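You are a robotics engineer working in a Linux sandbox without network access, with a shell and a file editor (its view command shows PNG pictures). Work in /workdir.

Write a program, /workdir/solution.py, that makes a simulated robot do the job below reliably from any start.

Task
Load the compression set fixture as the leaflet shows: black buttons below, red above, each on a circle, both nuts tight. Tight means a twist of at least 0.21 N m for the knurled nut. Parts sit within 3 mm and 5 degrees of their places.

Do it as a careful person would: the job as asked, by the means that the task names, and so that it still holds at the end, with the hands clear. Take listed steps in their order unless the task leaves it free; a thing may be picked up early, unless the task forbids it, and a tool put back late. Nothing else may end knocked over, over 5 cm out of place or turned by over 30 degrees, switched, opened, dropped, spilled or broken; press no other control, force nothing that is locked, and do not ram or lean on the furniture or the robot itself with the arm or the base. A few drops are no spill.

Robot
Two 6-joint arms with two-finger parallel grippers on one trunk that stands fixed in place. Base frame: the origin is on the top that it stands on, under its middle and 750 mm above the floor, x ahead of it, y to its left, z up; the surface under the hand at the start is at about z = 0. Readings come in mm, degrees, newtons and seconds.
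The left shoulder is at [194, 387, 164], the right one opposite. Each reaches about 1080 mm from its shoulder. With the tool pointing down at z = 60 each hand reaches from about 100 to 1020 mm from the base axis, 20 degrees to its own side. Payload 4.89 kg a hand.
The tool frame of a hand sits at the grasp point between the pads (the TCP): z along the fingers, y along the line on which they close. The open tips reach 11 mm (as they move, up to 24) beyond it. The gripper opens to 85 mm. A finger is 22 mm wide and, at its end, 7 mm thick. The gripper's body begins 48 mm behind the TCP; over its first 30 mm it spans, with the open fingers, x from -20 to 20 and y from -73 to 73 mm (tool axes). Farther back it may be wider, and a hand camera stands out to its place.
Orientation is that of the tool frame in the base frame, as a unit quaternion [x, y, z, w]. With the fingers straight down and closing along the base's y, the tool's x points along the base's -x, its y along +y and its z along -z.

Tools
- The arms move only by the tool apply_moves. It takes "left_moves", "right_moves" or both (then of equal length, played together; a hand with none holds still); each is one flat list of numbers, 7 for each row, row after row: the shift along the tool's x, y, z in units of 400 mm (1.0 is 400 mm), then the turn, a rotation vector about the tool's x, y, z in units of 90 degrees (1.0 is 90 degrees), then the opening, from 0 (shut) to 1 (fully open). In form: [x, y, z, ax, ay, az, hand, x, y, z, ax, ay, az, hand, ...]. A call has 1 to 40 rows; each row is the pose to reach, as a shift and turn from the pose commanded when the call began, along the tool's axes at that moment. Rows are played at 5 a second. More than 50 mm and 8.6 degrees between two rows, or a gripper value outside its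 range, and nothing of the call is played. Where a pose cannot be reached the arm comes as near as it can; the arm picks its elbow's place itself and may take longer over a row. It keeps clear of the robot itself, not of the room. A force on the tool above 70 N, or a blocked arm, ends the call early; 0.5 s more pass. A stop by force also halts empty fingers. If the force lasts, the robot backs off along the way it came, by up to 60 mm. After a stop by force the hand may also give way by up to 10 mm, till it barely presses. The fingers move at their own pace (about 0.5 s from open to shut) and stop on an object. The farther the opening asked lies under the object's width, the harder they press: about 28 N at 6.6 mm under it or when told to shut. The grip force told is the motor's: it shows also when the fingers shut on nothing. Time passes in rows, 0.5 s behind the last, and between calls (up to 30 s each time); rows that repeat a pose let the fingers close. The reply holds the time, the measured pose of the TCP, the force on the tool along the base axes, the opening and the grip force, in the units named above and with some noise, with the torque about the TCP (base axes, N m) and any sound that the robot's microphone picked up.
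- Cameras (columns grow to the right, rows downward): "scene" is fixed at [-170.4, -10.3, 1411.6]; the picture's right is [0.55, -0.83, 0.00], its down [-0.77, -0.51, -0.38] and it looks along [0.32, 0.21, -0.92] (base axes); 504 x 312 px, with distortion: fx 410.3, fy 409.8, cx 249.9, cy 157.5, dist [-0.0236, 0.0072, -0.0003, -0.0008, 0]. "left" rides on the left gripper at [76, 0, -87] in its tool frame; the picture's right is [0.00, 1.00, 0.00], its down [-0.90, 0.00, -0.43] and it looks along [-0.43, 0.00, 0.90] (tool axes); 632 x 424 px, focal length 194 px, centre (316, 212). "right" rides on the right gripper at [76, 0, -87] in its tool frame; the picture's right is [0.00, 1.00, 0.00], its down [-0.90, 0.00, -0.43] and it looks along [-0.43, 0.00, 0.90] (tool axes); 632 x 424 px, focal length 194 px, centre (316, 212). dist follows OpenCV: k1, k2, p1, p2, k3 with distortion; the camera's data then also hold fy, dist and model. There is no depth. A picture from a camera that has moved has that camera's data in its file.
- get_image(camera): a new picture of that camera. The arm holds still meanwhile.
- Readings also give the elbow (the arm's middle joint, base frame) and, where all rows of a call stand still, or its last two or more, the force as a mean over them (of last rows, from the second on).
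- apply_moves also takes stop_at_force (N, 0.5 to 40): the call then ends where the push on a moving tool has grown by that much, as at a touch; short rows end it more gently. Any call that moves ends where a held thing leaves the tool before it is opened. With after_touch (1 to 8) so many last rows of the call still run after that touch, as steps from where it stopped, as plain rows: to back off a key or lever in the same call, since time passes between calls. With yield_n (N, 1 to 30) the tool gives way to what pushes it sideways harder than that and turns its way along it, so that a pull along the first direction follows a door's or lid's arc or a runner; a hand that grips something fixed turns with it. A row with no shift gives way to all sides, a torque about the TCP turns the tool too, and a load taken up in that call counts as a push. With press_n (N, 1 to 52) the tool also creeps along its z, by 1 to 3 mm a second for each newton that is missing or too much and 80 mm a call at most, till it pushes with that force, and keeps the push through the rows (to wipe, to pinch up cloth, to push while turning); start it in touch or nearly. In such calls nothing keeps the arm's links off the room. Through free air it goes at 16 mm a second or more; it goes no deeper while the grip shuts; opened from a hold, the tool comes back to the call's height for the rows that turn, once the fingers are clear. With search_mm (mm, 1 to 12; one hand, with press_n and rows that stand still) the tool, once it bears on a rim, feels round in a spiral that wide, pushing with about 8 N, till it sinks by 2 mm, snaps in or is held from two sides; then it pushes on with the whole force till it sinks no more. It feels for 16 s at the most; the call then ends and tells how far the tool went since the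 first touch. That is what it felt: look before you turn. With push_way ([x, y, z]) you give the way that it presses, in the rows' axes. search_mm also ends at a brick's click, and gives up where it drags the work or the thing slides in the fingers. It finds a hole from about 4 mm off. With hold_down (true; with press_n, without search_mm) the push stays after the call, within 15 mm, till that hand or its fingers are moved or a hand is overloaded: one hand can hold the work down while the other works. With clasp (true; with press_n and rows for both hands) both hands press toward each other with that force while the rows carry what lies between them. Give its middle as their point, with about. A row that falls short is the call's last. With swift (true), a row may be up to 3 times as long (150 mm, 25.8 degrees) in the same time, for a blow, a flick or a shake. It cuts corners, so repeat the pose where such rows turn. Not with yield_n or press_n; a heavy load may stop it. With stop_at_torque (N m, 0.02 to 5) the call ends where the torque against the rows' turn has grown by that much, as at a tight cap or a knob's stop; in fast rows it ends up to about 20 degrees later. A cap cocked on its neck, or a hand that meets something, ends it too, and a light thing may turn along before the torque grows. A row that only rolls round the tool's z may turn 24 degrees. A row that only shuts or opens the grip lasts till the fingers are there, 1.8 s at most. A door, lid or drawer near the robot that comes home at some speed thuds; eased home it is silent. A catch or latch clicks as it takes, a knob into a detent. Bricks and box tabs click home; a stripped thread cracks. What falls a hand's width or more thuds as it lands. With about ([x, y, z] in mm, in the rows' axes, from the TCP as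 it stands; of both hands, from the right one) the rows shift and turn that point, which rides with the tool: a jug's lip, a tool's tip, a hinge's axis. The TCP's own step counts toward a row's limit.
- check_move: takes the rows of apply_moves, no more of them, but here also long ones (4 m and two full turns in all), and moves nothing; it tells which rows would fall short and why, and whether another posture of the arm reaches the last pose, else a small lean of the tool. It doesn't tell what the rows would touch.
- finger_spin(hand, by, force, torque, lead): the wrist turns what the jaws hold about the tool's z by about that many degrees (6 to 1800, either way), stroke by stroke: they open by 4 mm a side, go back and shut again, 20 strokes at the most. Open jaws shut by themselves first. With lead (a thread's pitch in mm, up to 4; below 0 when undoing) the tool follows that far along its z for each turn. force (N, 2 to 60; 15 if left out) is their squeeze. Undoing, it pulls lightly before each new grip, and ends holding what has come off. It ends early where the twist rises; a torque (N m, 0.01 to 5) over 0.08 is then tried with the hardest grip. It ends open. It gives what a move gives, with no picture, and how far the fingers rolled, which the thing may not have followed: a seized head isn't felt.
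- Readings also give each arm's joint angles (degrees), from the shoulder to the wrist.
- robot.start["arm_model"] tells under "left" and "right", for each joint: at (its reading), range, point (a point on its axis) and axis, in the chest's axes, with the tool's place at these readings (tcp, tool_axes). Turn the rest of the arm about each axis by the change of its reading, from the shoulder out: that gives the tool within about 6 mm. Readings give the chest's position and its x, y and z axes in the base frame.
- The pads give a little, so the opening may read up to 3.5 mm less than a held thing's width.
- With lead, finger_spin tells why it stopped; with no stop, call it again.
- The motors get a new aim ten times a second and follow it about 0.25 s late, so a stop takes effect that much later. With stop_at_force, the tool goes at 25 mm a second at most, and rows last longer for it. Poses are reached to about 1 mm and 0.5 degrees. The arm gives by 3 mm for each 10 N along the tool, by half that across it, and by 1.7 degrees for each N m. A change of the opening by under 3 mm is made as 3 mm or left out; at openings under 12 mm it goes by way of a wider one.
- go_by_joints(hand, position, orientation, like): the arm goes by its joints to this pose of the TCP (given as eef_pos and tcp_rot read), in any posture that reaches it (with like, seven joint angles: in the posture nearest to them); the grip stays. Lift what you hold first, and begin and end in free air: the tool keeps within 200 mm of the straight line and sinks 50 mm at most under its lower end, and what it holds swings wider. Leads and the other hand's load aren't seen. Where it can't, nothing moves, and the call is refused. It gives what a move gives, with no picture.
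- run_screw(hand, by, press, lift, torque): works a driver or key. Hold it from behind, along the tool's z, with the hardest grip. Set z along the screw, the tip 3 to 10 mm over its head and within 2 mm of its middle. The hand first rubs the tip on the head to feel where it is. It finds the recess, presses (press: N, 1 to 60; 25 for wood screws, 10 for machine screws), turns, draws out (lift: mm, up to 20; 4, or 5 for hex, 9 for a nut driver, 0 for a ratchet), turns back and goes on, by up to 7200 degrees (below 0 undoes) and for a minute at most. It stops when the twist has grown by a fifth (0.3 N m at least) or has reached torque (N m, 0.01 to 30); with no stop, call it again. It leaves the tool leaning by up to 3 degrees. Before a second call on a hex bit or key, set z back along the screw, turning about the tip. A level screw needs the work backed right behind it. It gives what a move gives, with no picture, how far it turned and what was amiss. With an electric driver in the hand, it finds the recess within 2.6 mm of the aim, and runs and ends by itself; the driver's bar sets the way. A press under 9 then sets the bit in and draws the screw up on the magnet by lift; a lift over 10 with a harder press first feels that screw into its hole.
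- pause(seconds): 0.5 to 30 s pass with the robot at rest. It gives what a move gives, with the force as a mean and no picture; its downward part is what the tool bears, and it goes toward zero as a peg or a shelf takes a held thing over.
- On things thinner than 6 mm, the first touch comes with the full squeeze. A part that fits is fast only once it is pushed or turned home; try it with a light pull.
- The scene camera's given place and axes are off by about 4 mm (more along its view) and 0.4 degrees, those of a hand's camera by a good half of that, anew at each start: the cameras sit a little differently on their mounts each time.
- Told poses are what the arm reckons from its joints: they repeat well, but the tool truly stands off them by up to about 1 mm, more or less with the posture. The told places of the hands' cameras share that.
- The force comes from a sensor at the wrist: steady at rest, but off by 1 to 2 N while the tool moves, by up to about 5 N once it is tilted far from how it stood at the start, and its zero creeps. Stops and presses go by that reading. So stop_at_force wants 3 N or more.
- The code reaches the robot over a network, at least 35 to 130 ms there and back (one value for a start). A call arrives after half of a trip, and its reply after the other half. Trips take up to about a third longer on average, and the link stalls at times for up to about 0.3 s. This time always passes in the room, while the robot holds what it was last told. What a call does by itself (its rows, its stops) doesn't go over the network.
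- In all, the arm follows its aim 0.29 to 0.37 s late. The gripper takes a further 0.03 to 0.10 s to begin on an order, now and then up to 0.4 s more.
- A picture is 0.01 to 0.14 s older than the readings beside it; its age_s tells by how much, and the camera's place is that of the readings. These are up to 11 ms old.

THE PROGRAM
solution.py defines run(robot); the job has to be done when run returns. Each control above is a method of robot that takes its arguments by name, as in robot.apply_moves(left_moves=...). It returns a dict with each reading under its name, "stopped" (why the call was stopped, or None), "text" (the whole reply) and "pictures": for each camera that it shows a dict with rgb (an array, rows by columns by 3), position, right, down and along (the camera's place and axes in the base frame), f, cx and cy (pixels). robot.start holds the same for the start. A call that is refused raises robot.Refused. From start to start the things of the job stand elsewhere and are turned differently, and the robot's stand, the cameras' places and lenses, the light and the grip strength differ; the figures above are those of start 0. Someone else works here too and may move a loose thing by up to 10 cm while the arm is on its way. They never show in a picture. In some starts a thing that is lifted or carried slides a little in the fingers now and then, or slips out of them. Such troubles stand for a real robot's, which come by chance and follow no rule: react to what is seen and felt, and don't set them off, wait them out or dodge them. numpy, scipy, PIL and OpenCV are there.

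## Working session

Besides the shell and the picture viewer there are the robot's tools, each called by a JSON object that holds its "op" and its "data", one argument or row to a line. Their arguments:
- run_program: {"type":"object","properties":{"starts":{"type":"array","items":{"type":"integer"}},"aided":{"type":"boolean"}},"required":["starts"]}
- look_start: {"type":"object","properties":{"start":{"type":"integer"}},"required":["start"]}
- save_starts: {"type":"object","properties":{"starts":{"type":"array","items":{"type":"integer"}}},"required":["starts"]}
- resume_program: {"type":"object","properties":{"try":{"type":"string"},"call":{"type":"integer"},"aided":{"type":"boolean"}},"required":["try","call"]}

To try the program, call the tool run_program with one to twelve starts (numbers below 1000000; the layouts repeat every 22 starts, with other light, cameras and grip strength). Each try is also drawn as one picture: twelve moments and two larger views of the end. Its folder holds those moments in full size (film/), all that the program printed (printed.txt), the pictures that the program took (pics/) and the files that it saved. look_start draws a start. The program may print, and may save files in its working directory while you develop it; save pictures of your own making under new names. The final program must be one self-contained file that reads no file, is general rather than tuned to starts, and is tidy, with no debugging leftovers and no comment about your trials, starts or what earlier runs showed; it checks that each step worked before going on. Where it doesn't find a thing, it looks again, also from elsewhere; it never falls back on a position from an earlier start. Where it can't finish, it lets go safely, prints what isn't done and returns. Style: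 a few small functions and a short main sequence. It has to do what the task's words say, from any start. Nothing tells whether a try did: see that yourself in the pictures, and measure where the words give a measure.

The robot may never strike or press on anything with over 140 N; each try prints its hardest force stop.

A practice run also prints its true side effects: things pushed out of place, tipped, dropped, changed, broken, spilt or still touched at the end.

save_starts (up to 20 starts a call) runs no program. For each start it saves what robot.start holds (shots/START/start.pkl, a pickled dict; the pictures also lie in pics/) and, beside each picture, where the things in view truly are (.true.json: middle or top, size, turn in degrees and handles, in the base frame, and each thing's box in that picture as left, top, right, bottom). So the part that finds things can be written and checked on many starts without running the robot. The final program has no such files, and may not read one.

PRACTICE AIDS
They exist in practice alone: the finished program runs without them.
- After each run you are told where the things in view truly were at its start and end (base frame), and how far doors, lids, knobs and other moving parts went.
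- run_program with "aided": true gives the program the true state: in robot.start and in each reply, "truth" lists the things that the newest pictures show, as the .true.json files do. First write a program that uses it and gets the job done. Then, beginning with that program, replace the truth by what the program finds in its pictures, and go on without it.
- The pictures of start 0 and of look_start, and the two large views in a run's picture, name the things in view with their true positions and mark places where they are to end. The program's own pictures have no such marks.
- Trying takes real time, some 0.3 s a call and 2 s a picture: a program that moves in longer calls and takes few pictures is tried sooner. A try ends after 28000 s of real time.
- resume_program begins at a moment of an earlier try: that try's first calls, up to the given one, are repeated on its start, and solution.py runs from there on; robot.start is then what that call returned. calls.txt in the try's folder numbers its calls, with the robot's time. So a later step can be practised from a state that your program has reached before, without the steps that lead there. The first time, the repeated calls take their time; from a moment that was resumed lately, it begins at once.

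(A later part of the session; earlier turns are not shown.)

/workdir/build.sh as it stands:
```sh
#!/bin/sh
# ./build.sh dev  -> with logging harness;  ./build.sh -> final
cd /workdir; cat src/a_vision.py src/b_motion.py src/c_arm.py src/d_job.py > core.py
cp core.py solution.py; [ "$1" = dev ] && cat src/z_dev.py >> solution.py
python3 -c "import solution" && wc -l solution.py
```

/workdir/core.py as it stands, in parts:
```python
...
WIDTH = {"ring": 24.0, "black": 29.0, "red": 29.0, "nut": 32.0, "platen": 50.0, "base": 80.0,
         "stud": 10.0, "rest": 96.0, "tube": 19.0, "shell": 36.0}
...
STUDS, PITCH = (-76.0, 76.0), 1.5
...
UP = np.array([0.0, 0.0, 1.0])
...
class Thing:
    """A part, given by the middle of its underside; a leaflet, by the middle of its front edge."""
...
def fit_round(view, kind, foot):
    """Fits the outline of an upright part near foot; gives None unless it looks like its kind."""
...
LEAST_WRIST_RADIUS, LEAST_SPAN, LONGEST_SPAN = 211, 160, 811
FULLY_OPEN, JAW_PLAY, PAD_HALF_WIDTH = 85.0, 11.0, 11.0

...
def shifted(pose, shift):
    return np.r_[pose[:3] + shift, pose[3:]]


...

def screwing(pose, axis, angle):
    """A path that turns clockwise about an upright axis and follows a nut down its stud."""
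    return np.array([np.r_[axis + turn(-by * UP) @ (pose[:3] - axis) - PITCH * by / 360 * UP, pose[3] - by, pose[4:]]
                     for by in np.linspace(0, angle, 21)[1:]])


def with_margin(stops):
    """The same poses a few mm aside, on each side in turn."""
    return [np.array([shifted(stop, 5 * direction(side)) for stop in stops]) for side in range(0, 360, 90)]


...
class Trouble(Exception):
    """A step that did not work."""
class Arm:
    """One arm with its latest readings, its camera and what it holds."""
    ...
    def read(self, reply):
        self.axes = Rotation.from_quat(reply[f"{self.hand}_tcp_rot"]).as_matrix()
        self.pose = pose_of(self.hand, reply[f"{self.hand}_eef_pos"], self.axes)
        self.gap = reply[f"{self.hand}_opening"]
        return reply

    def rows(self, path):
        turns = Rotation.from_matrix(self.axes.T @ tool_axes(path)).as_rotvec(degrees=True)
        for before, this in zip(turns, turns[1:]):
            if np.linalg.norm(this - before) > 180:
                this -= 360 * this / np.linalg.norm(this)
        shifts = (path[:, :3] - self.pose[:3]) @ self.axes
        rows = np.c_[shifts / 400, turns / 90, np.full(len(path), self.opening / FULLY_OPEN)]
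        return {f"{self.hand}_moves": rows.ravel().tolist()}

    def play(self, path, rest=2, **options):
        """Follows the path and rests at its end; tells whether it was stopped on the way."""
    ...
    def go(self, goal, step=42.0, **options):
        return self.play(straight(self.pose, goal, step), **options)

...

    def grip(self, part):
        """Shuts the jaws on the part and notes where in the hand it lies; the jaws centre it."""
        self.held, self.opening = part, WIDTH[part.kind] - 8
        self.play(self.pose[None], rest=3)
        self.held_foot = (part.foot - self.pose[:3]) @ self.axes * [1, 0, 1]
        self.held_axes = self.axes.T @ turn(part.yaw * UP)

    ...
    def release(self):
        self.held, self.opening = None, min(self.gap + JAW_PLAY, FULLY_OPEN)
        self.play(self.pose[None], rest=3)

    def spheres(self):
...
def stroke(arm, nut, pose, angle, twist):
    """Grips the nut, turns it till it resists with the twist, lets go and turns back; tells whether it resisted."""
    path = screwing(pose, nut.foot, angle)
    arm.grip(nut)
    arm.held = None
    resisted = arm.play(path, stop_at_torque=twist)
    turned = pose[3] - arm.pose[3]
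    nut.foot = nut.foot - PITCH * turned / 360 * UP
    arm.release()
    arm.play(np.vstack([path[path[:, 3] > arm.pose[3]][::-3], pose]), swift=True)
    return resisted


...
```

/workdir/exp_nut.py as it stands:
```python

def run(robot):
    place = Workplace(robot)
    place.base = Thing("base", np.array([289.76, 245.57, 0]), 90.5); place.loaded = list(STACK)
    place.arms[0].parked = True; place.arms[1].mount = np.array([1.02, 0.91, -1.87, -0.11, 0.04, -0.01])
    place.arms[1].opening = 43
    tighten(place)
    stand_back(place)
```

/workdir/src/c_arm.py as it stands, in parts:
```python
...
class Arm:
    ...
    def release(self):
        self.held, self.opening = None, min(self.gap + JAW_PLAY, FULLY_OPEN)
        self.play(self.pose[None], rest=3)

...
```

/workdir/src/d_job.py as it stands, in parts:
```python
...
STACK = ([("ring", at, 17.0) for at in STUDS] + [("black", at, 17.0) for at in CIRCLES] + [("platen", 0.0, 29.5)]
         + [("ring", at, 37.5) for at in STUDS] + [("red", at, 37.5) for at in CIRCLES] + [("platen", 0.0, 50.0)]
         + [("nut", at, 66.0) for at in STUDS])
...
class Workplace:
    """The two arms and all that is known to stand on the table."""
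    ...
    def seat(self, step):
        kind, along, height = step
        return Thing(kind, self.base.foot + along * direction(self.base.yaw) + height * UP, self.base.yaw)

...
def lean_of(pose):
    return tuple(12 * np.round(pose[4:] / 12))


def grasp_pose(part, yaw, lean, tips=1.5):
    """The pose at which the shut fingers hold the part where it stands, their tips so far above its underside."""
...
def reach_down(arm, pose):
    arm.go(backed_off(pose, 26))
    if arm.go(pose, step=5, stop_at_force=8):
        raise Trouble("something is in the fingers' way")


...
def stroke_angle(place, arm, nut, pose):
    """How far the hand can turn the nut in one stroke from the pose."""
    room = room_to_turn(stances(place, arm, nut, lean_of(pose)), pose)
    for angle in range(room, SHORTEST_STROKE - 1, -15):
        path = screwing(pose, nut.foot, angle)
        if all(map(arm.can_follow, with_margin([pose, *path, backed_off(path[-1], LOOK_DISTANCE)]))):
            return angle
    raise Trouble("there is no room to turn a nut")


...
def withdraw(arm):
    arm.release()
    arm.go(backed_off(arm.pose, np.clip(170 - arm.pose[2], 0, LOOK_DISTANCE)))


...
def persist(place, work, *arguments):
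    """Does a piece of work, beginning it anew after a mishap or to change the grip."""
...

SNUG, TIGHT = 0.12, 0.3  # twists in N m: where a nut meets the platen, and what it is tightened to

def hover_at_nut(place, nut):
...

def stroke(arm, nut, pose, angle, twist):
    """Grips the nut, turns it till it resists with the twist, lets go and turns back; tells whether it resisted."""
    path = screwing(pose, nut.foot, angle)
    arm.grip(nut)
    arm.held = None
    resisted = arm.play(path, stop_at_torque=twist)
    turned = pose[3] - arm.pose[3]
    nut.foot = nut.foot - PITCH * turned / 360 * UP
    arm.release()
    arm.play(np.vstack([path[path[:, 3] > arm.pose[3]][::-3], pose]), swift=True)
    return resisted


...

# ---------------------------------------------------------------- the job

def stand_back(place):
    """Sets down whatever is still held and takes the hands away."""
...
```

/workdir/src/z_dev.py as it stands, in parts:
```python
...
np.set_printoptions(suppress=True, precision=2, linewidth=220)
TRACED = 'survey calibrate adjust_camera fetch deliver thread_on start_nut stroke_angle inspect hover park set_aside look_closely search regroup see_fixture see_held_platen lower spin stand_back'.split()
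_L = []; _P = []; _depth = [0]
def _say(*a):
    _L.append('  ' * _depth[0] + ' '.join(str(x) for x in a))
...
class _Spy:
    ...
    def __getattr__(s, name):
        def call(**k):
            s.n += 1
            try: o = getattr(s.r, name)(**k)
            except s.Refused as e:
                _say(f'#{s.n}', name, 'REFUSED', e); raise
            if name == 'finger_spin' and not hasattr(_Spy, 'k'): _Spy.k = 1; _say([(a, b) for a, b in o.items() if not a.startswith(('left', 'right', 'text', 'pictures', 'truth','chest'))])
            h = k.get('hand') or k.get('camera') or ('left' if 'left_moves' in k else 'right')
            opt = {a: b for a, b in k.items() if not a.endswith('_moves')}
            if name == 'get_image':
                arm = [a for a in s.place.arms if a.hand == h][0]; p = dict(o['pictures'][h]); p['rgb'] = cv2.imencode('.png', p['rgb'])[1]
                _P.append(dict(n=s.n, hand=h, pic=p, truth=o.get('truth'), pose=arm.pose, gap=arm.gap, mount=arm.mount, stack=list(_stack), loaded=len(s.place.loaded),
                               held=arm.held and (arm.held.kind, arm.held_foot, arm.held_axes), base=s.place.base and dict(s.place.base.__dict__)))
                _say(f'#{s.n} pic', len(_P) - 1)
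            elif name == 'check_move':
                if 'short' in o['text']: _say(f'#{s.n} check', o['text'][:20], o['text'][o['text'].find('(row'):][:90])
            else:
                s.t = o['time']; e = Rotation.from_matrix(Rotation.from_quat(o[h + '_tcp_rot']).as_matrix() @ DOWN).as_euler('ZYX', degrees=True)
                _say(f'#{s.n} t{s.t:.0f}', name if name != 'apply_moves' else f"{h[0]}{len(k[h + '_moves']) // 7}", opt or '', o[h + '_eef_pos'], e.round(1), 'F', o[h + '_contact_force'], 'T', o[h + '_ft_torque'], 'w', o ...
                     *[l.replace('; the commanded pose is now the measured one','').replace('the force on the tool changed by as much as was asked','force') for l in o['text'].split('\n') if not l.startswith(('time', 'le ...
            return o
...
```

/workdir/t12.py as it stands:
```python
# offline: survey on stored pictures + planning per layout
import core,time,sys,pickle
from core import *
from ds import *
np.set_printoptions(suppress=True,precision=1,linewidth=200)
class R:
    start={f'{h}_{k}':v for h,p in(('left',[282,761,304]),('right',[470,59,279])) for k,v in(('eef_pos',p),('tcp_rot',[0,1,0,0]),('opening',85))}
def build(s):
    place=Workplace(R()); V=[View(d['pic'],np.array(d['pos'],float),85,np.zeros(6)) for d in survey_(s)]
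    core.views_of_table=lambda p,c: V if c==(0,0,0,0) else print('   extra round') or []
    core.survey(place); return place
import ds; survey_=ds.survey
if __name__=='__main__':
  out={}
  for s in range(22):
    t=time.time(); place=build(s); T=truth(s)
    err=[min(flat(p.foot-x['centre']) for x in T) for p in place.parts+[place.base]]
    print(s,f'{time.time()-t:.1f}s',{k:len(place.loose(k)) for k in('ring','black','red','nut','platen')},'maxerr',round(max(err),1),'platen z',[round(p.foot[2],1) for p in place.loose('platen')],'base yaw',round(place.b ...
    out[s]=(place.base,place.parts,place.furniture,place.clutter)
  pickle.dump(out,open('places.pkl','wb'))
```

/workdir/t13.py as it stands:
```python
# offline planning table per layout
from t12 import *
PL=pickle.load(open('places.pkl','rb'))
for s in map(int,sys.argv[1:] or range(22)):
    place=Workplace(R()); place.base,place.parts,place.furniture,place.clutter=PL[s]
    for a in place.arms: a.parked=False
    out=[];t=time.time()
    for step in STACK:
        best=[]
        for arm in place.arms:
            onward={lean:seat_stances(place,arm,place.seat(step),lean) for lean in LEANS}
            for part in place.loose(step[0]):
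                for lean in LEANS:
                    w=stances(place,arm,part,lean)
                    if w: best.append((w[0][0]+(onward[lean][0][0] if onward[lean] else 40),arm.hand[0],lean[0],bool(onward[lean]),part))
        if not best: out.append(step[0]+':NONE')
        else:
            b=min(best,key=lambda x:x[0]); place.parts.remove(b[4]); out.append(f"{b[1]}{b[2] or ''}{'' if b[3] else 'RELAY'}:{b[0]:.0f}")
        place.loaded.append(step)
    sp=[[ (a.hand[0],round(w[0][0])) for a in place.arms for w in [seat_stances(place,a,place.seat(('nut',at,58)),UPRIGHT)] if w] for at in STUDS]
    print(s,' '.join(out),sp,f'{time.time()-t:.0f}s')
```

```bash
cd /workdir; cut -c1-200 runs/014_start0/log.txt | sed -n '1,24p'; grep -n "stop_at_torque\|spin" runs/014_start0/log.txt | cut -c1-215 | sed 's/stop_at_torque/sat/'
```

```text
> spin  nut[289.1  321.57  66.  ]y90.5 set()
  > hover  right list8
    #2 t702 r5  [289.2, 321.6, 170.8] [60.8 -0.2 -0.1] F [0.0, 0.1, -0.7] T [0.02, 0.0, -0.01] w 42.8 0.0
  < hover [289.1  321.57  90.97  60.5    0.     0.  ]
  #3 pic 0
  > stroke_angle  right nut[289.57 321.42  66.  ]y90.5 [289.1  321.57  90.97  60.5    0.     0.  ] -> 150
  #8 t705 r4  [289.5, 321.0, 119.8] [60.2  0.2  0.1] F [-0.3, 0.3, 0.0] T [-0.03, -0.04, 0.01] w 42.8 0.1
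  #9 t707 r8 {'stop_at_force': 8} [289.5, 321.0, 94.8] [60.7 -0.4 -0.1] F [-0.1, 0.1, -0.3] T [0.0, -0.03, 0.01] w 42.8 0.1
  #10 t709 r4  [289.5, 321.0, 94.9] [60.8 -0.4 -0.1] F [0.0, 0.2, -0.1] T [-0.01, -0.02, 0.01] w 31.9 27.4
  #11 t714 r22 {'stop_at_torque': 0.12} [289.5, 320.9, 94.3] [-89.6  -0.4  -0.1] F [-1.4, -5.9, 2.4] T [-0.09, 0.17, 0.04] w 31.9 26.9
  #12 t717 r4  [289.5, 320.9, 94.3] [-89.7  -0.4  -0.1] F [-0.4, -0.2, -0.7] T [0.06, -0.07, 0.01] w 43.2 0.1
  #13 t720 r10 {'swift': True} [290.1, 322.3, 93.4] [60.7 -0.1  0.2] F [-0.2, 0.0, -0.6] T [0.03, -0.04, 0.01] w 43.2 0.1
  #14 t721 r4  [290.3, 322.2, 93.6] [60.5 -0.2  0.1] F [0.4, -0.3, -0.6] T [0.05, 0.02, -0.01] w 31.9 27.1
  #15 t727 r22 {'stop_at_torque': 0.12} [289.7, 319.8, 93.0] [-89.4  -0.2   0.1] F [0.1, -7.0, 1.2] T [-0.17, 0.09, 0.04] w 31.9 27.5
  #16 t729 r4  [289.7, 319.8, 93.0] [-89.4  -0.3  -0. ] F [0.2, 0.1, -0.7] T [0.01, 0.02, 0.0] w 43.2 0.0
  #17 t732 r10 {'swift': True} [289.1, 323.1, 94.2] [60.3 -0.3 -0. ] F [0.2, 0.1, -0.6] T [0.02, 0.03, -0.01] w 43.2 0.0
  #18 t734 r4  [290.4, 322.6, 94.5] [60.3 -0.3 -0.2] F [3.1, -0.4, -0.9] T [0.01, -0.01, 0.02] w 31.9 27.3
  #19 t739 r22 {'stop_at_torque': 0.12} [289.7, 319.4, 93.7] [-89.4  -0.4  -0.2] F [0.5, -10.5, 3.1] T [-0.18, -0.05, 0.03] w 31.9 26.9
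  #20 t741 r4  [289.7, 319.4, 93.7] [-89.4  -0.4  -0.2] F [0.2, 0.1, -0.6] T [0.01, 0.02, 0.0] w 43.2 0.1
  #21 t744 r10 {'swift': True} [288.2, 324.1, 92.5] [60.3 -0.3  0.3] F [0.2, 0.2, -0.6] T [0.0, 0.01, -0.01] w 43.2 0.2
  #22 t746 r4  [290.7, 323.0, 92.7] [60.6 -0.4  0. ] F [3.8, -3.7, 1.6] T [-0.11, -0.12, -0.02] w 31.9 27.6
  #23 t752 r22 {'stop_at_torque': 0.12} [289.4, 319.6, 92.2] [-89.6  -0.6  -0. ] F [3.8, -11.5, 2.8] T [-0.13, -0.05, 0.03] w 31.6 27.8
  #24 t755 r4  [289.5, 319.5, 92.2] [-89.6  -0.6  -0. ] F [0.0, 0.2, -0.5] T [0.0, 0.01, -0.01] w 43.2 0.1
  #25 t757 r10 {'swift': True} [287.1, 324.8, 91.8] [60.5 -0.7  0.5] F [-0.4, -0.1, -0.3] T [0.04, -0.05, -0.01] w 43.2 0.0
1:> spin  nut[289.1  321.57  66.  ]y90.5 set()
10:  #11 t714 r22 {'sat': 0.12} [289.5, 320.9, 94.3] [-89.6  -0.4  -0.1] F [-1.4, -5.9, 2.4] T [-0.09, 0.17, 0.04] w 31.9 26.9
14:  #15 t727 r22 {'sat': 0.12} [289.7, 319.8, 93.0] [-89.4  -0.2   0.1] F [0.1, -7.0, 1.2] T [-0.17, 0.09, 0.04] w 31.9 27.5
18:  #19 t739 r22 {'sat': 0.12} [289.7, 319.4, 93.7] [-89.4  -0.4  -0.2] F [0.5, -10.5, 3.1] T [-0.18, -0.05, 0.03] w 31.9 26.9
22:  #23 t752 r22 {'sat': 0.12} [289.4, 319.6, 92.2] [-89.6  -0.6  -0. ] F [3.8, -11.5, 2.8] T [-0.13, -0.05, 0.03] w 31.6 27.8
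26:  #27 t764 r22 {'sat': 0.12} [289.6, 321.1, 91.9] [-89.2   0.   -0.2] F [7.2, -3.7, 2.0] T [-0.14, -0.13, 0.03] w 31.2 25.7
30:  #31 t776 r22 {'sat': 0.12} [289.3, 320.4, 90.3] [-89.2  -0.3  -0. ] F [8.7, -5.6, -0.1] T [-0.17, -0.02, 0.02] w 31.2 27.5
34:  #35 t789 r22 {'sat': 0.12} [289.4, 320.5, 91.0] [-89.7   0.    0. ] F [5.5, -8.8, 2.5] T [-0.19, -0.07, 0.03] w 30.8 27.0
38:< spin False
39:> spin  nut[290.42 169.57  66.  ]y90.5 set()
48:  #49 t811 r22 {'sat': 0.12} [289.9, 169.1, 94.5] [-89.2  -0.3  -0. ] F [0.4, -3.9, 2.0] T [0.0, -0.04, 0.05] w 31.9 26.9
52:  #53 t824 r22 {'sat': 0.12} [290.0, 168.8, 92.8] [-89.4  -0.2  -0. ] F [2.4, -5.3, 0.1] T [-0.15, -0.1, 0.02] w 31.9 28.0
56:  #57 t837 r22 {'sat': 0.12} [289.9, 168.6, 93.4] [-88.9  -0.    0.2] F [4.3, -3.8, 1.9] T [-0.1, -0.13, 0.02] w 31.9 27.0
60:  #61 t850 r22 {'sat': 0.12} [289.6, 170.3, 92.3] [-89.4   0.3   0. ] F [5.9, 0.4, 0.3] T [-0.02, -0.26, 0.04] w 30.8 25.9
64:  #65 t862 r22 {'sat': 0.12} [289.6, 170.5, 91.7] [-89.    0.2   0. ] F [4.1, -1.0, 1.1] T [-0.01, -0.01, 0.03] w 30.8 27.5
68:  #69 t875 r22 {'sat': 0.12} [289.7, 170.1, 91.0] [-89.4   0.    0. ] F [3.6, -0.9, -0.9] T [0.01, -0.06, 0.04] w 30.8 27.5
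72:  #73 t887 r22 {'sat': 0.12} [289.7, 169.8, 89.9] [-89.5   0.    0. ] F [4.2, -1.3, -0.8] T [0.05, 0.0, 0.05] w 30.8 27.4
76:< spin False
77:> spin  nut[289.57 321.42  61.63]y90.5 set()
86:  #87 t908 r22 {'sat': 0.12} [289.4, 320.8, 89.3] [-89.8  -0.1  -0.1] F [1.1, -3.4, -0.1] T [0.07, 0.02, 0.05] w 30.8 27.1
90:  #91 t919 r22 {'sat': 0.12} [289.2, 320.4, 89.6] [-89.4  -0.4   0.1] F [1.4, -3.3, 2.0] T [0.03, 0.0, 0.04] w 30.8 27.8
94:  #95 t931 r22 {'sat': 0.12} [289.3, 320.0, 88.6] [-89.5  -0.2  -0. ] F [1.6, -5.4, 0.4] T [-0.16, -0.18, 0.03] w 30.8 27.2
98:  #99 t943 r22 {'sat': 0.12} [289.5, 320.0, 88.1] [-89.5  -0.2  -0.1] F [2.9, -8.1, 2.1] T [-0.18, -0.1, 0.03] w 30.8 27.6
102:  #103 t955 r22 {'sat': 0.12} [289.5, 320.1, 87.5] [-89.1  -0.6  -0. ] F [5.2, -8.7, 4.1] T [-0.21, -0.17, 0.02] w 30.8 27.5
106:  #107 t967 r22 {'sat': 0.12} [289.3, 321.4, 85.8] [-89.4  -0.2  -0.1] F [8.3, -6.3, 0.8] T [-0.17, -0.11, 0.04] w 30.8 25.8
110:  #111 t979 r22 {'sat': 0.12} [289.0, 321.0, 86.9] [-89.5  -0.3   0.2] F [9.1, -10.0, 3.9] T [-0.18, -0.08, 0.04] w 30.8 27.5
114:< spin False
115:> spin  nut[289.67 169.36  61.63]y90.5 set()
124:  #125 t1000 r22 {'sat': 0.12} [289.7, 169.4, 89.5] [-89.8  -0.1  -0.1] F [-0.4, 0.6, -0.2] T [-0.06, -0.08, 0.02] w 30.8 27.6
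128:  #129 t1011 r22 {'sat': 0.12} [289.6, 169.2, 89.6] [-89.5  -0.    0.2] F [2.4, 1.6, 1.4] T [0.0, 0.12, 0.04] w 30.8 27.2
132:  #133 t1023 r22 {'sat': 0.12} [289.4, 169.4, 89.4] [-89.2   0.   -0.2] F [-3.2, -2.7, 2.4] T [-0.05, -0.09, 0.05] w 30.8 27.5
136:  #137 t1035 r22 {'sat': 0.12} [289.5, 168.8, 86.7] [-89.4   0.2   0. ] F [-2.6, -2.7, -0.5] T [0.06, 0.06, 0.02] w 30.8 27.9
140:  #141 t1047 r22 {'sat': 0.12} [289.6, 169.1, 87.5] [-89.5   0.1  -0.1] F [0.1, 0.3, -0.2] T [-0.04, 0.02, 0.0] w 30.8 27.4
144:  #145 t1058 r22 {'sat': 0.12} [289.3, 169.3, 87.2] [-39.8   0.    0. ] F [-0.1, 0.3, 0.0] T [0.0, -0.06, -0.28] w 30.8 27.5 stopped in row 14 (right hand): the torque grew by the amount asked
148:  #149 t1066 r22 {'sat': 0.3} [289.4, 169.2, 86.9] [49.5  0.   0. ] F [-0.3, 0.4, -0.5] T [-0.02, -0.04, -0.23] w 30.8 25.9 stopped in row 8 (right hand): the torque grew by the amount asked
152:< spin False
153:> spin  nut[289.28 321.52  57.25]y90.5 {Thing(kind='nut', foot=array([289.42, 169.18,  58.04]), yaw=90.5, score=1.0)}
162:  #163 t1081 r22 {'sat': 0.12} [289.4, 321.4, 86.0] [60.   0.1 -0.1] F [0.8, -1.0, -0.3] T [0.0, -0.01, -0.21] w 31.2 27.9 stopped in row 2 (right hand): the torque grew by the amount asked
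166:  #167 t1088 r22 {'sat': 0.3} [289.4, 321.4, 85.8] [59.9  0.1  0.1] F [0.1, -0.4, -0.4] T [0.01, -0.08, -0.19] w 31.2 27.6 stopped in row 3 (right hand): the torque grew by the amount asked
170:< spin True
171:> spin  nut[289.42 169.18  58.04]y90.5 {Thing(kind='nut', foot=array([289.42, 169.18,  58.04]), yaw=90.5, score=1.0), Thing(kind='nut', foot=array([288.9 , 321.72,  57.25]), yaw=90.5, score=1.0)}
180:  #181 t1104 r22 {'sat': 0.3} [289.0, 169.4, 86.4] [49.9  0.2 -0.1] F [0.0, -0.2, 0.0] T [-0.01, -0.07, -0.24] w 30.8 25.8 stopped in row 7 (right hand): the torque grew by the amount asked
184:< spin True
```

```bash
cd /workdir && python3 - <<'E'
def sub(f,a,b,n=1):
    s=open(f).read(); assert s.count(a)==n,(f,a,s.count(a)); open(f,'w').write(s.replace(a,b))
B,C,D='src/b_motion.py','src/c_arm.py','src/d_job.py'
sub(B,'''def screwing(pose, axis, angle):
    """A path that turns clockwise about an upright axis and follows a nut down its stud."""
''','''def screwing(pose, axis, angle):
    """A path from the pose on that turns clockwise about an upright axis and follows a nut down its stud."""
''')
sub(B,"np.linspace(0, angle, 21)[1:]]","np.linspace(0, angle, 19)]")
sub(C,"""        self.gap = reply[f"{self.hand}_opening"]
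""","""        self.gap, self.twist = reply[f"{self.hand}_opening"], reply[f"{self.hand}_ft_torque"][2]
""")
sub(C,"def rows(self, path):","def rows(self, path, openings=None):")
sub(C,"np.full(len(path), self.opening / FULLY_OPEN)]","np.broadcast_to(openings or self.opening, len(path)) / FULLY_OPEN]")
sub(C,"""    def grip(self, part):
        \"\"\"Shuts the jaws on the part and notes where in the hand it lies; the jaws centre it.\"\"\"
        self.held, self.opening = part, WIDTH[part.kind] - 8
        self.play(self.pose[None], rest=3)
""","""    def set_jaws(self, opening):
        self.opening = opening
        self.play(self.pose[None], rest=3)

    def grip(self, part):
        \"\"\"Shuts the jaws on the part and notes where in the hand it lies; the jaws centre it.\"\"\"
        self.held = part
        self.set_jaws(WIDTH[part.kind] - SQUEEZE)
""")
sub(C,"""        self.held, self.opening = None, min(self.gap + JAW_PLAY, FULLY_OPEN)
        self.play(self.pose[None], rest=3)
""","""        self.held = None
        self.set_jaws(min(self.gap + JAW_PLAY, FULLY_OPEN))

    def stroke(self, path, twist):
        \"\"\"Grips a nut, takes it along the path, lets go and comes back; tells whether the twist stopped that.\"\"\"
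        openings = [self.opening] + [WIDTH["nut"] - SQUEEZE] * len(path) + [self.opening] * (len(path) + 1)
        rows = self.rows(np.vstack([path[0], path, path[::-1], path[0]]), openings)
        return bool(self.read(self.robot.apply_moves(**rows, stop_at_torque=twist))["stopped"])
""")
sub(B,"FULLY_OPEN, JAW_PLAY, PAD_HALF_WIDTH = 85.0, 11.0, 11.0","FULLY_OPEN, JAW_PLAY, SQUEEZE, PAD_HALF_WIDTH = 85.0, 11.0, 8.0, 11.0")
sub(D,"with_margin([pose, *path, backed_off","with_margin([*path, backed_off")
s=open(D).read()
a=s.index("def stroke(arm, nut"); b=s.index("# ---------------------------------------------------------------- the job")
s=s[:a]+'''def run_down(arm, nut, pose, angle):
    """Gives the nut a few turns, stroke by stroke; tells whether it has met the platen."""
    for _ in range(1100 // angle):
        path = screwing(pose, nut.foot, angle)
        if arm.stroke(path, SNUG):
            nut.foot[2] -= PITCH * (pose[3] - arm.pose[3]) / 360
            return True
        pose, nut.foot[2] = shifted(pose, -PITCH * angle / 360 * UP), nut.foot[2] - PITCH * angle / 360
    return False


def nip_up(arm, nut, pose, angle):
    """Turns the nut in small steps till the wrist reads the twist; tells whether it hardly turned."""
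    at_rest = arm.twist
    arm.set_jaws(WIDTH["nut"] - SQUEEZE)
    for step in screwing(arm.pose, nut.foot, min(angle, 27))[1:]:
        arm.go(step)
        if arm.twist - at_rest > TIGHT:
            break
    return pose[3] - arm.pose[3] < 8


def work_nut(place, nut, work):
    """Brings a hand round the nut, does the work and takes the hand away."""
    arm, pose = hover_at_nut(place, nut)
    nut.foot = (fit_round(arm.look(), "nut", nut.foot) or nut).foot
    pose = grasp_pose(nut, pose[3], lean_of(pose), tips=5)
    angle = stroke_angle(place, arm, nut, pose)
    reach_down(arm, pose)
    done = work(arm, nut, pose, angle)
    withdraw(arm)
    return done


def tighten(place):
    """Works the two nuts by turns, so that the platens stay level, till neither turns any more."""
    nuts = [place.seat(step) for step in STACK[:-3:-1]]
    snug, unmoved = set(), []
    for nut in nuts * 4:
        if nut not in snug and persist(place, work_nut, nut, run_down):
            snug.add(nut)
    for nut in nuts * 8:
        unmoved.append(persist(place, work_nut, nut, nip_up))
        if unmoved[-2:] == [True, True]:
            return
    raise Trouble("the nuts do not come tight")


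'''+s[b:]
open(D,'w').write(s)
sub('src/z_dev.py'," lower spin "," lower work_nut ")
E
./build.sh dev; cat > exp_nut.py <<'E'

def run(robot):
    place = Workplace(robot)
    place.base = Thing("base", np.array([289.76, 245.57, 0]), 90.5); place.loaded = list(STACK)
    place.arms[0].parked = True; place.arms[1].mount = np.array([1.02, 0.91, -1.87, -0.11, 0.04, -0.01])
    place.arms[1].opening = 43
    look = Arm.look
    def look2(self):
        v = look(self); _say('TRUTH', [(t['centre'], t['yaw']) for t in _P[-1]['truth'] if 'nut' in t['name'] or 'base' in t['name']]); return v
    Arm.look = look2
    tighten(place)
    _say('==== extra')
    nuts = [place.seat(('nut', at, 58.0)) for at in STUDS]
    for nut in nuts + nuts[:1]: work_nut(place, nut, nip_up)
    global TIGHT
    TIGHT = 0.7
    work_nut(place, nuts[0], nip_up); place.arms[1].look()
    stand_back(place)
E
cat core.py exp_nut.py src/z_dev.py > solution.py
```

```text
1222 solution.py
```

{"op": "resume_program", "data": {
  "try": "012_start0",
  "call": 418,
  "aided": true
}}

```text
start 0: the program ran to its end; ended at 1358 s after 506 calls; force stops 0; side effects: none; picture: runs/015_start0/film.png
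truly, at the start (base frame, mm): fixture base middle [290.0, 245.0, 34.0], turned -90.0 degrees; set button middle [137.0, 277.0, 6.0], turned 77.0 degrees; set button middle [466.0, -18.0, 6.0], turned -141.0 degrees; set button middle [158.0, -69.0, 6.0], turned 26.0 degrees; spacer ring middle [408.0, -5.0, 5.0], turned -12.0 degrees; spacer ring middle [523.0, -45.0, 5.0], turned -114.0 degrees; platen middle [303.0, 462.0, 18.0], turned -73.0 degrees; set button middle [384.0, 296.0, 6.0], turned 155.0 degrees; set button middle [129.0, 147.0, 6.0], turned 118.0 degrees; set button middle [319.0, 43.0, 6.0], turned 23.0 degrees; spacer ring middle [189.0, 167.0, 5.0], turned 136.0 degrees; spacer ring middle [373.0, 41.0, 5.0], turned -45.0 degrees; platen middle [395.0, 490.0, 18.0], turned -73.0 degrees; knurled nut middle [193.0, 304.0, 9.0], turned -124.0 degrees; knurled nut middle [402.0, 239.0, 9.0], turned 7.0 degrees; leaflet middle [599.0, 259.0, 133.0], turned -94.0 degrees
truly, at the end (base frame, mm): fixture base middle [290.0, 245.0, 34.0], turned -90.0 degrees; platen middle [290.0, 245.0, 33.0], turned -90.0 degrees; platen middle [290.0, 245.0, 54.0], turned -90.0 degrees; knurled nut middle [289.0, 321.0, 73.0], turned -175.0 degrees; knurled nut middle [290.0, 169.0, 73.0], turned 6.0 degrees; leaflet middle [599.0, 259.0, 133.0], turned -94.0 degrees; inner tube middle [310.0, -129.0, 12.0], turned -90.0 degrees; outer shell middle [240.0, -129.0, 12.0], turned -90.0 degrees; plate rest middle [348.0, 476.0, 7.0], turned -73.0 degrees; rubber charge middle [380.0, -152.0, 6.0], turned -94.0 degrees; inner tube middle [310.0, -197.0, 12.0], turned -90.0 degrees; outer shell middle [240.0, -197.0, 12.0], turned -90.0 degrees; rubber charge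 middle [380.0, -240.0, 6.0], turned -85.0 degrees
Traceback (most recent call last):
  File "solution.py", line 1236, in run
    try: _run(spy)
         ~~~~^^^^^
  File "solution.py", line 1161, in run
    tighten(place)
    ~~~~~~~^^^^^^^
  File "solution.py", line 1124, in tighten
    raise Trouble("the nuts do not come tight")
<run_path>.Trouble: the nuts do not come tight

loaded 14 sim 1358s calls 506 pics 18 real 1778s
```

```bash
cd /workdir; cut -c1-235 runs/015_start0/log.txt | sed 's/stop_at_torque/sat/' | sed -n '1,62p'
```

```text
> work_nut  nut[289.1  321.57  66.  ]y90.5 <function run_down at 0x7f7bfb49a520>
  > hover  right list8
    #2 t702 r5  [289.0, 321.0, 170.2] [60.7 -0.1 -0.2] F [0.0, -0.3, -0.5] T [0.07, -0.03, -0.01] w 42.8 0.0
  < hover [289.1  321.57  90.97  60.5    0.     0.  ]
  #3 pic 0
  TRUTH [([290.0, 245.0, 34.0], -90.0), ([290.0, 321.0, 75.0], 87.0), ([290.0, 169.0, 74.0], -118.0)]
  > stroke_angle  right nut[289.6  321.07  66.  ]y90.5 [289.6  321.07  94.47  60.5    0.     0.  ] -> 150
  #8 t705 r4  [289.4, 321.5, 120.8] [60.7 -0.1 -0.2] F [-0.1, 0.4, -0.2] T [-0.03, -0.01, 0.01] w 42.8 0.1
  #9 t707 r8 {'stop_at_force': 8} [289.8, 321.0, 94.7] [60.2  0.2  0.1] F [-0.1, 0.4, -0.5] T [-0.03, -0.02, 0.01] w 42.8 0.1
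  #10 t716 r40 {'sat': 0.12} [289.8, 321.4, 93.9] [60.7  0.1  0.1] F [-0.3, 0.1, -0.7] T [0.01, -0.06, 0.0] w 43.2 0.0
  #11 t726 r40 {'sat': 0.12} [289.5, 320.7, 94.0] [60.5 -0.1  0.2] F [-0.2, 0.5, -0.6] T [-0.05, -0.03, 0.0] w 43.2 0.1
  #12 t730 r40 {'sat': 0.12} [289.4, 321.2, 93.5] [-47.2  -0.2  -0.1] F [0.1, 0.1, 0.1] T [0.05, -0.01, -0.02] w 31.6 27.9 stopped in row 17 (right hand): the torque grew by the amount asked
  #13 t732 r4  [289.4, 321.3, 93.2] [-46.9  -0.2  -0.2] F [0.0, -0.1, -0.8] T [0.05, -0.01, 0.01] w 42.8 0.2
  #14 t733 r4  [289.3, 321.3, 170.4] [-46.9  -0.2  -0.2] F [0.1, 0.3, -0.6] T [-0.01, 0.01, -0.02] w 42.8 0.1
< work_nut True
> work_nut  nut[290.42 169.57  66.  ]y90.5 <function run_down at 0x7f7bfb49a520>
  > hover  right list8
    #16 t738 r17  [290.4, 170.0, 170.8] [45.5 -0.2 -0.3] F [0.0, -0.1, -0.8] T [0.03, 0.0, 0.0] w 42.8 0.1
  < hover [290.42 169.57  90.97  45.5    0.     0.  ]
  #17 pic 1
  TRUTH [([290.0, 245.0, 34.0], -90.0), ([289.0, 321.0, 74.0], 51.0), ([290.0, 169.0, 74.0], -118.0)]
  > stroke_angle  right nut[289.9 169.1  66. ]y90.5 [289.9  169.1   94.47  45.5    0.     0.  ] -> 150
  #22 t740 r4  [289.7, 168.6, 120.8] [45.5  0.2  0.3] F [0.3, 0.2, -0.4] T [0.0, 0.05, 0.01] w 42.8 0.0
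  #23 t743 r8 {'stop_at_force': 8} [290.1, 168.9, 94.4] [45.5 -0.1 -0.2] F [0.3, 0.2, -0.6] T [-0.01, 0.03, 0.01] w 42.8 0.0
  #24 t744 r40 {'sat': 0.12} [290.2, 169.0, 94.4] [45.4 -0.1 -0. ] F [0.5, -0.2, 0.1] T [-0.02, -0.03, -0.02] w 31.2 18.8 stopped in row 2 (right hand): the torque grew by the amount asked
  #25 t746 r4  [290.2, 169.0, 94.4] [45.4 -0.1 -0. ] F [-0.3, 0.2, -0.7] T [-0.01, -0.05, -0.02] w 42.4 0.0
  #26 t747 r4  [290.3, 169.2, 170.0] [45.4 -0.1 -0. ] F [-0.2, -0.3, -0.7] T [0.07, -0.04, -0.01] w 42.4 0.1
< work_nut True
> work_nut  nut[289.6  321.07  64.3 ]y90.5 <function nip_up at 0x7f7bfb49a5c0>
  > hover  right list8
    #28 t750 r7  [288.6, 321.1, 168.6] [45.5 -0.1 -0. ] F [0.1, -0.4, -1.0] T [0.09, 0.0, -0.01] w 42.4 0.1
  < hover [289.6  321.07  89.27  45.5    0.     0.  ]
  #29 pic 2
  TRUTH [([290.0, 245.0, 34.0], -90.0), ([289.0, 321.0, 74.0], 51.0), ([290.0, 169.0, 74.0], -118.0)]
  > stroke_angle  right nut[289.22 321.19  64.3 ]y90.5 [289.22 321.19  92.77  45.5    0.     0.  ] -> 150
  #34 t752 r4  [289.5, 320.6, 119.0] [45.4 -0.1 -0. ] F [0.1, 0.2, -0.8] T [0.0, 0.0, 0.01] w 42.4 0.1
  #35 t755 r8 {'stop_at_force': 8} [289.3, 321.1, 92.7] [45.5  0.4  0. ] F [0.3, 0.4, -0.6] T [-0.02, 0.04, 0.0] w 42.4 0.0
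  #36 t756 r4  [289.6, 320.9, 92.9] [45.4  0.4 -0.1] F [2.0, -3.2, 0.2] T [-0.03, 0.06, 0.0] w 31.6 27.0
  #37 t758 r3  [289.6, 320.9, 92.9] [44.   0.5 -0. ] F [1.8, -3.6, 0.0] T [0.01, 0.02, 0.03] w 31.6 27.8
  #38 t759 r3  [289.6, 320.9, 92.9] [42.6  0.1 -0.1] F [2.0, -2.7, 0.4] T [0.0, 0.05, 0.04] w 31.6 27.4
  #39 t760 r3  [289.7, 321.0, 92.9] [41.   0.5 -0.2] F [1.6, -3.5, -0.1] T [-0.01, -0.06, 0.04] w 31.6 27.0
  #40 t762 r3  [289.6, 320.9, 92.8] [39.3  0.2 -0.2] F [1.9, -3.1, 0.0] T [0.02, 0.06, 0.03] w 31.6 27.5
  #41 t763 r3  [289.6, 321.0, 92.8] [37.8  0.4 -0.2] F [1.5, -3.5, -0.2] T [0.01, -0.01, 0.04] w 31.6 27.5
  #42 t765 r3  [289.7, 320.9, 92.8] [36.4  0.4 -0. ] F [1.5, -2.6, -0.2] T [-0.16, -0.21, 0.03] w 31.6 27.7
  #43 t766 r3  [289.6, 320.8, 92.8] [34.8  0.2  0.1] F [4.4, -0.1, -0.5] T [-0.1, -0.12, 0.04] w 31.6 26.8
  #44 t767 r3  [289.7, 320.9, 92.8] [33.8  0.5 -0.1] F [3.9, -0.9, -0.7] T [0.0, -0.1, 0.04] w 31.6 27.2
  #45 t769 r3  [289.6, 320.9, 92.8] [31.7  0.4 -0.1] F [4.1, -1.1, -0.5] T [0.03, 0.0, 0.04] w 31.6 27.0
  #46 t770 r3  [289.6, 320.9, 92.8] [30.3  0.3 -0.2] F [4.4, -0.9, -0.4] T [0.08, 0.0, 0.03] w 31.6 26.7
  #47 t772 r3  [289.7, 320.8, 92.8] [29.   0.5  0. ] F [3.8, -0.3, -0.6] T [-0.12, -0.14, 0.02] w 31.6 26.9
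  #48 t773 r3  [289.6, 320.9, 92.8] [27.5  0.5 -0. ] F [4.1, -0.6, -0.6] T [0.01, -0.04, 0.04] w 31.6 26.9
  #49 t774 r3  [289.6, 320.8, 92.8] [26.   0.2 -0.1] F [3.9, -0.5, -0.2] T [0.03, -0.07, 0.04] w 31.6 27.1
  #50 t776 r3  [289.5, 320.8, 92.8] [24.   0.4 -0. ] F [5.8, 1.5, -0.5] T [0.03, -0.13, 0.03] w 31.6 27.4
  #51 t777 r3  [289.6, 320.9, 92.8] [23.   0.7 -0.1] F [3.3, -1.4, -0.4] T [0.04, -0.14, 0.02] w 31.6 27.3
  #52 t778 r3  [289.3, 320.8, 92.8] [21.3  0.5 -0.1] F [5.9, 1.0, -0.5] T [0.04, -0.07, 0.03] w 31.6 27.4
  #53 t780 r3  [289.2, 320.7, 92.8] [20.   0.2 -0.1] F [3.1, 2.5, -0.3] T [0.04, -0.05, 0.03] w 31.6 27.4
  #54 t781 r3  [289.1, 320.7, 92.8] [18.5  0.6 -0.1] F [2.4, 1.8, -0.5] T [0.06, -0.1, 0.03] w 31.6 26.3
  #55 t783 r4  [288.5, 320.2, 92.8] [18.5  0.6 -0.1] F [-0.2, 0.1, -0.4] T [0.0, -0.02, 0.0] w 42.8 0.0
  #56 t785 r4  [289.3, 321.2, 170.5] [18.5  0.6 -0.1] F [-0.2, 0.1, -0.7] T [0.01, -0.04, -0.02] w 42.8 0.1
< work_nut False
> work_nut  nut[289.9 169.1  66. ]y90.5 <function nip_up at 0x7f7bfb49a5c0>
  > hover  right list8
    #58 t787 r7  [289.0, 169.0, 170.8] [45.3  0.1 -0.1] F [0.0, 0.7, -0.6] T [-0.08, 0.01, 0.0] w 42.8 0.0
```

```bash
cd /workdir && python3 - <<'E'
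def sub(f,a,b,n=1):
    s=open(f).read(); assert s.count(a)==n,(f,a,s.count(a)); open(f,'w').write(s.replace(a,b))
B,C,D='src/b_motion.py','src/c_arm.py','src/d_job.py'
s=open(D).read()
a=s.index("def run_down(arm, nut"); b=s.index("# ---------------------------------------------------------------- the job")
s=s[:a]+'''def nip_up(arm, nut, angle, at_rest):
    """Turns the nut on in small steps, reading the twist after each; tells whether it came tight."""
    arm.set_jaws(WIDTH["nut"] - SQUEEZE)
    for step in screwing(arm.pose, nut.foot, angle, 2)[1:16]:
        arm.go(step)
        if arm.twist - at_rest > TIGHT:
            return True
    return False


def spin(place, nut, tight):
    """Gives a nut up to three turns, or tries one that was tight; tells whether it is tight, and how far it turned."""
    arm, pose = hover_at_nut(place, nut)
    nut.foot = (fit_round(arm.look(), "nut", nut.foot) or nut).foot
    pose = grasp_pose(nut, pose[3], lean_of(pose), tips=5)
    angle, turned = stroke_angle(place, arm, nut, pose), 0
    reach_down(arm, pose)
    at_rest = arm.twist
    for _ in range(1100 // angle):
        by = angle
        if tight or arm.stroke(screwing(pose, nut.foot, angle), SNUG):
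            tight = nip_up(arm, nut, angle - pose[3] + arm.pose[3], at_rest)
            by = pose[3] - arm.pose[3]
            arm.release()
            arm.play(screwing(arm.pose, nut.foot, -by))
        sink = PITCH * by / 360 * UP
        pose, nut.foot, turned = shifted(pose, -sink), nut.foot - sink, turned + by
        if tight:
            break
    withdraw(arm)
    return tight, turned


def tighten(place):
    """Works the two nuts by turns, so that the platens stay level, till both are tight and neither turns any more."""
    tight, settled = {place.seat(step): False for step in STACK[:-3:-1]}, 0
    for nut in list(tight) * 8:
        tight[nut], turned = persist(place, spin, nut, tight[nut])
        settled = tight[nut] * (settled + 1 if turned < 10 else 1)
        if settled == 3:
            return
    raise Trouble("the nuts do not come tight")


'''+s[b:]
open(D,'w').write(s)
sub(D,"SNUG, TIGHT = 0.12, 0.3","SNUG, TIGHT = 0.2, 0.3")
sub(B,"def screwing(pose, axis, angle):","def screwing(pose, axis, angle, step=8.4):")
sub(B,"np.linspace(0, angle, 19)]","np.linspace(0, angle, int(np.ceil(abs(angle) / step)) + 1)]")
sub('src/z_dev.py'," lower work_nut "," lower spin nip_up ")
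sub('src/z_dev.py',"""                _say(f'#{s.n} pic', len(_P) - 1)""","""                _say(f'#{s.n} pic', len(_P) - 1, *([(t['centre'], t['yaw']) for t in o.get('truth') or [] if 'nut' in t['name'] or 'base' in t['name']] if len(s.place.loaded) > 12 else []))""")
E
./build.sh dev; sed -i 's/    sp=\[\[.*/    sp=[min([(round(w[0][0]),a.hand[0]+str(l[0]),room_to_turn(stances(place,a,n,l),w[0][1])) for a in place.arms for l in LEANS for w in [seat_stances(place,a,n,l)] if w] or [None]) for at in STUDS for n in [place.seat(("nut",at,58))]]/' t13.py; (python3 t12.py > t12.txt; python3 t13.py 0 1 3 4 5 6 7 8 9 > a.txt & python3 t13.py 11 12 13 15 17 18 19 20 21 > b.txt; wait; cat t12.txt a.txt b.txt)
```

```text
1218 solution.pyTraceback (most recent call last):
  File "/workdir/t12.py", line 16, in <module>
    t=time.time(); place=build(s); T=truth(s)
                         ~~~~~^^^
  File "/workdir/t12.py", line 9, in build
    place=Workplace(R()); V=[View(d['pic'],np.array(d['pos'],float),85,np.zeros(6)) for d in survey_(s)]
  File "/workdir/core.py", line 573, in __init__
    self.arms = [Arm(robot, hand) for hand in ARM_FOOT]
                 ~~~^^^^^^^^^^^^^
  File "/workdir/core.py", line 479, in __init__
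    self.read(robot.start)
    ~~~~~~~~~^^^^^^^^^^^^^
  File "/workdir/core.py", line 484, in read
    self.gap, self.twist = reply[f"{self.hand}_opening"], reply[f"{self.hand}_ft_torque"][2]
                                                          ~~~~~^^^^^^^^^^^^^^^^^^^^^^^^^^
KeyError: 'left_ft_torque'
Traceback (most recent call last):
Traceback (most recent call last):
  File "/workdir/t13.py", line 5, in <module>
    place=Workplace(R()); place.base,place.parts,place.furniture,place.clutter=PL[s]
  File "/workdir/core.py", line 573, in __init__
    self.arms = [Arm(robot, hand) for hand in ARM_FOOT]
                 ~~~^^^^^^^^^^^^^
  File "/workdir/core.py", line 479, in __init__
    self.read(robot.start)
    ~~~~~~~~~^^^^^^^^^^^^^
  File "/workdir/core.py", line 484, in read
    self.gap, self.twist = reply[f"{self.hand}_opening"], reply[f"{self.hand}_ft_torque"][2]
                                                          ~~~~~^^^^^^^^^^^^^^^^^^^^^^^^^^
KeyError: 'left_ft_torque'
  File "/workdir/t13.py", line 5, in <module>
    place=Workplace(R()); place.base,place.parts,place.furniture,place.clutter=PL[s]
  File "/workdir/core.py", line 573, in __init__
    self.arms = [Arm(robot, hand) for hand in ARM_FOOT]
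                 ~~~^^^^^^^^^^^^^
  File "/workdir/core.py", line 479, in __init__
    self.read(robot.start)
    ~~~~~~~~~^^^^^^^^^^^^^
  File "/workdir/core.py", line 484, in read
    self.gap, self.twist = reply[f"{self.hand}_opening"], reply[f"{self.hand}_ft_torque"][2]
                                                          ~~~~~^^^^^^^^^^^^^^^^^^^^^^^^^^
KeyError: 'left_ft_torque'
```

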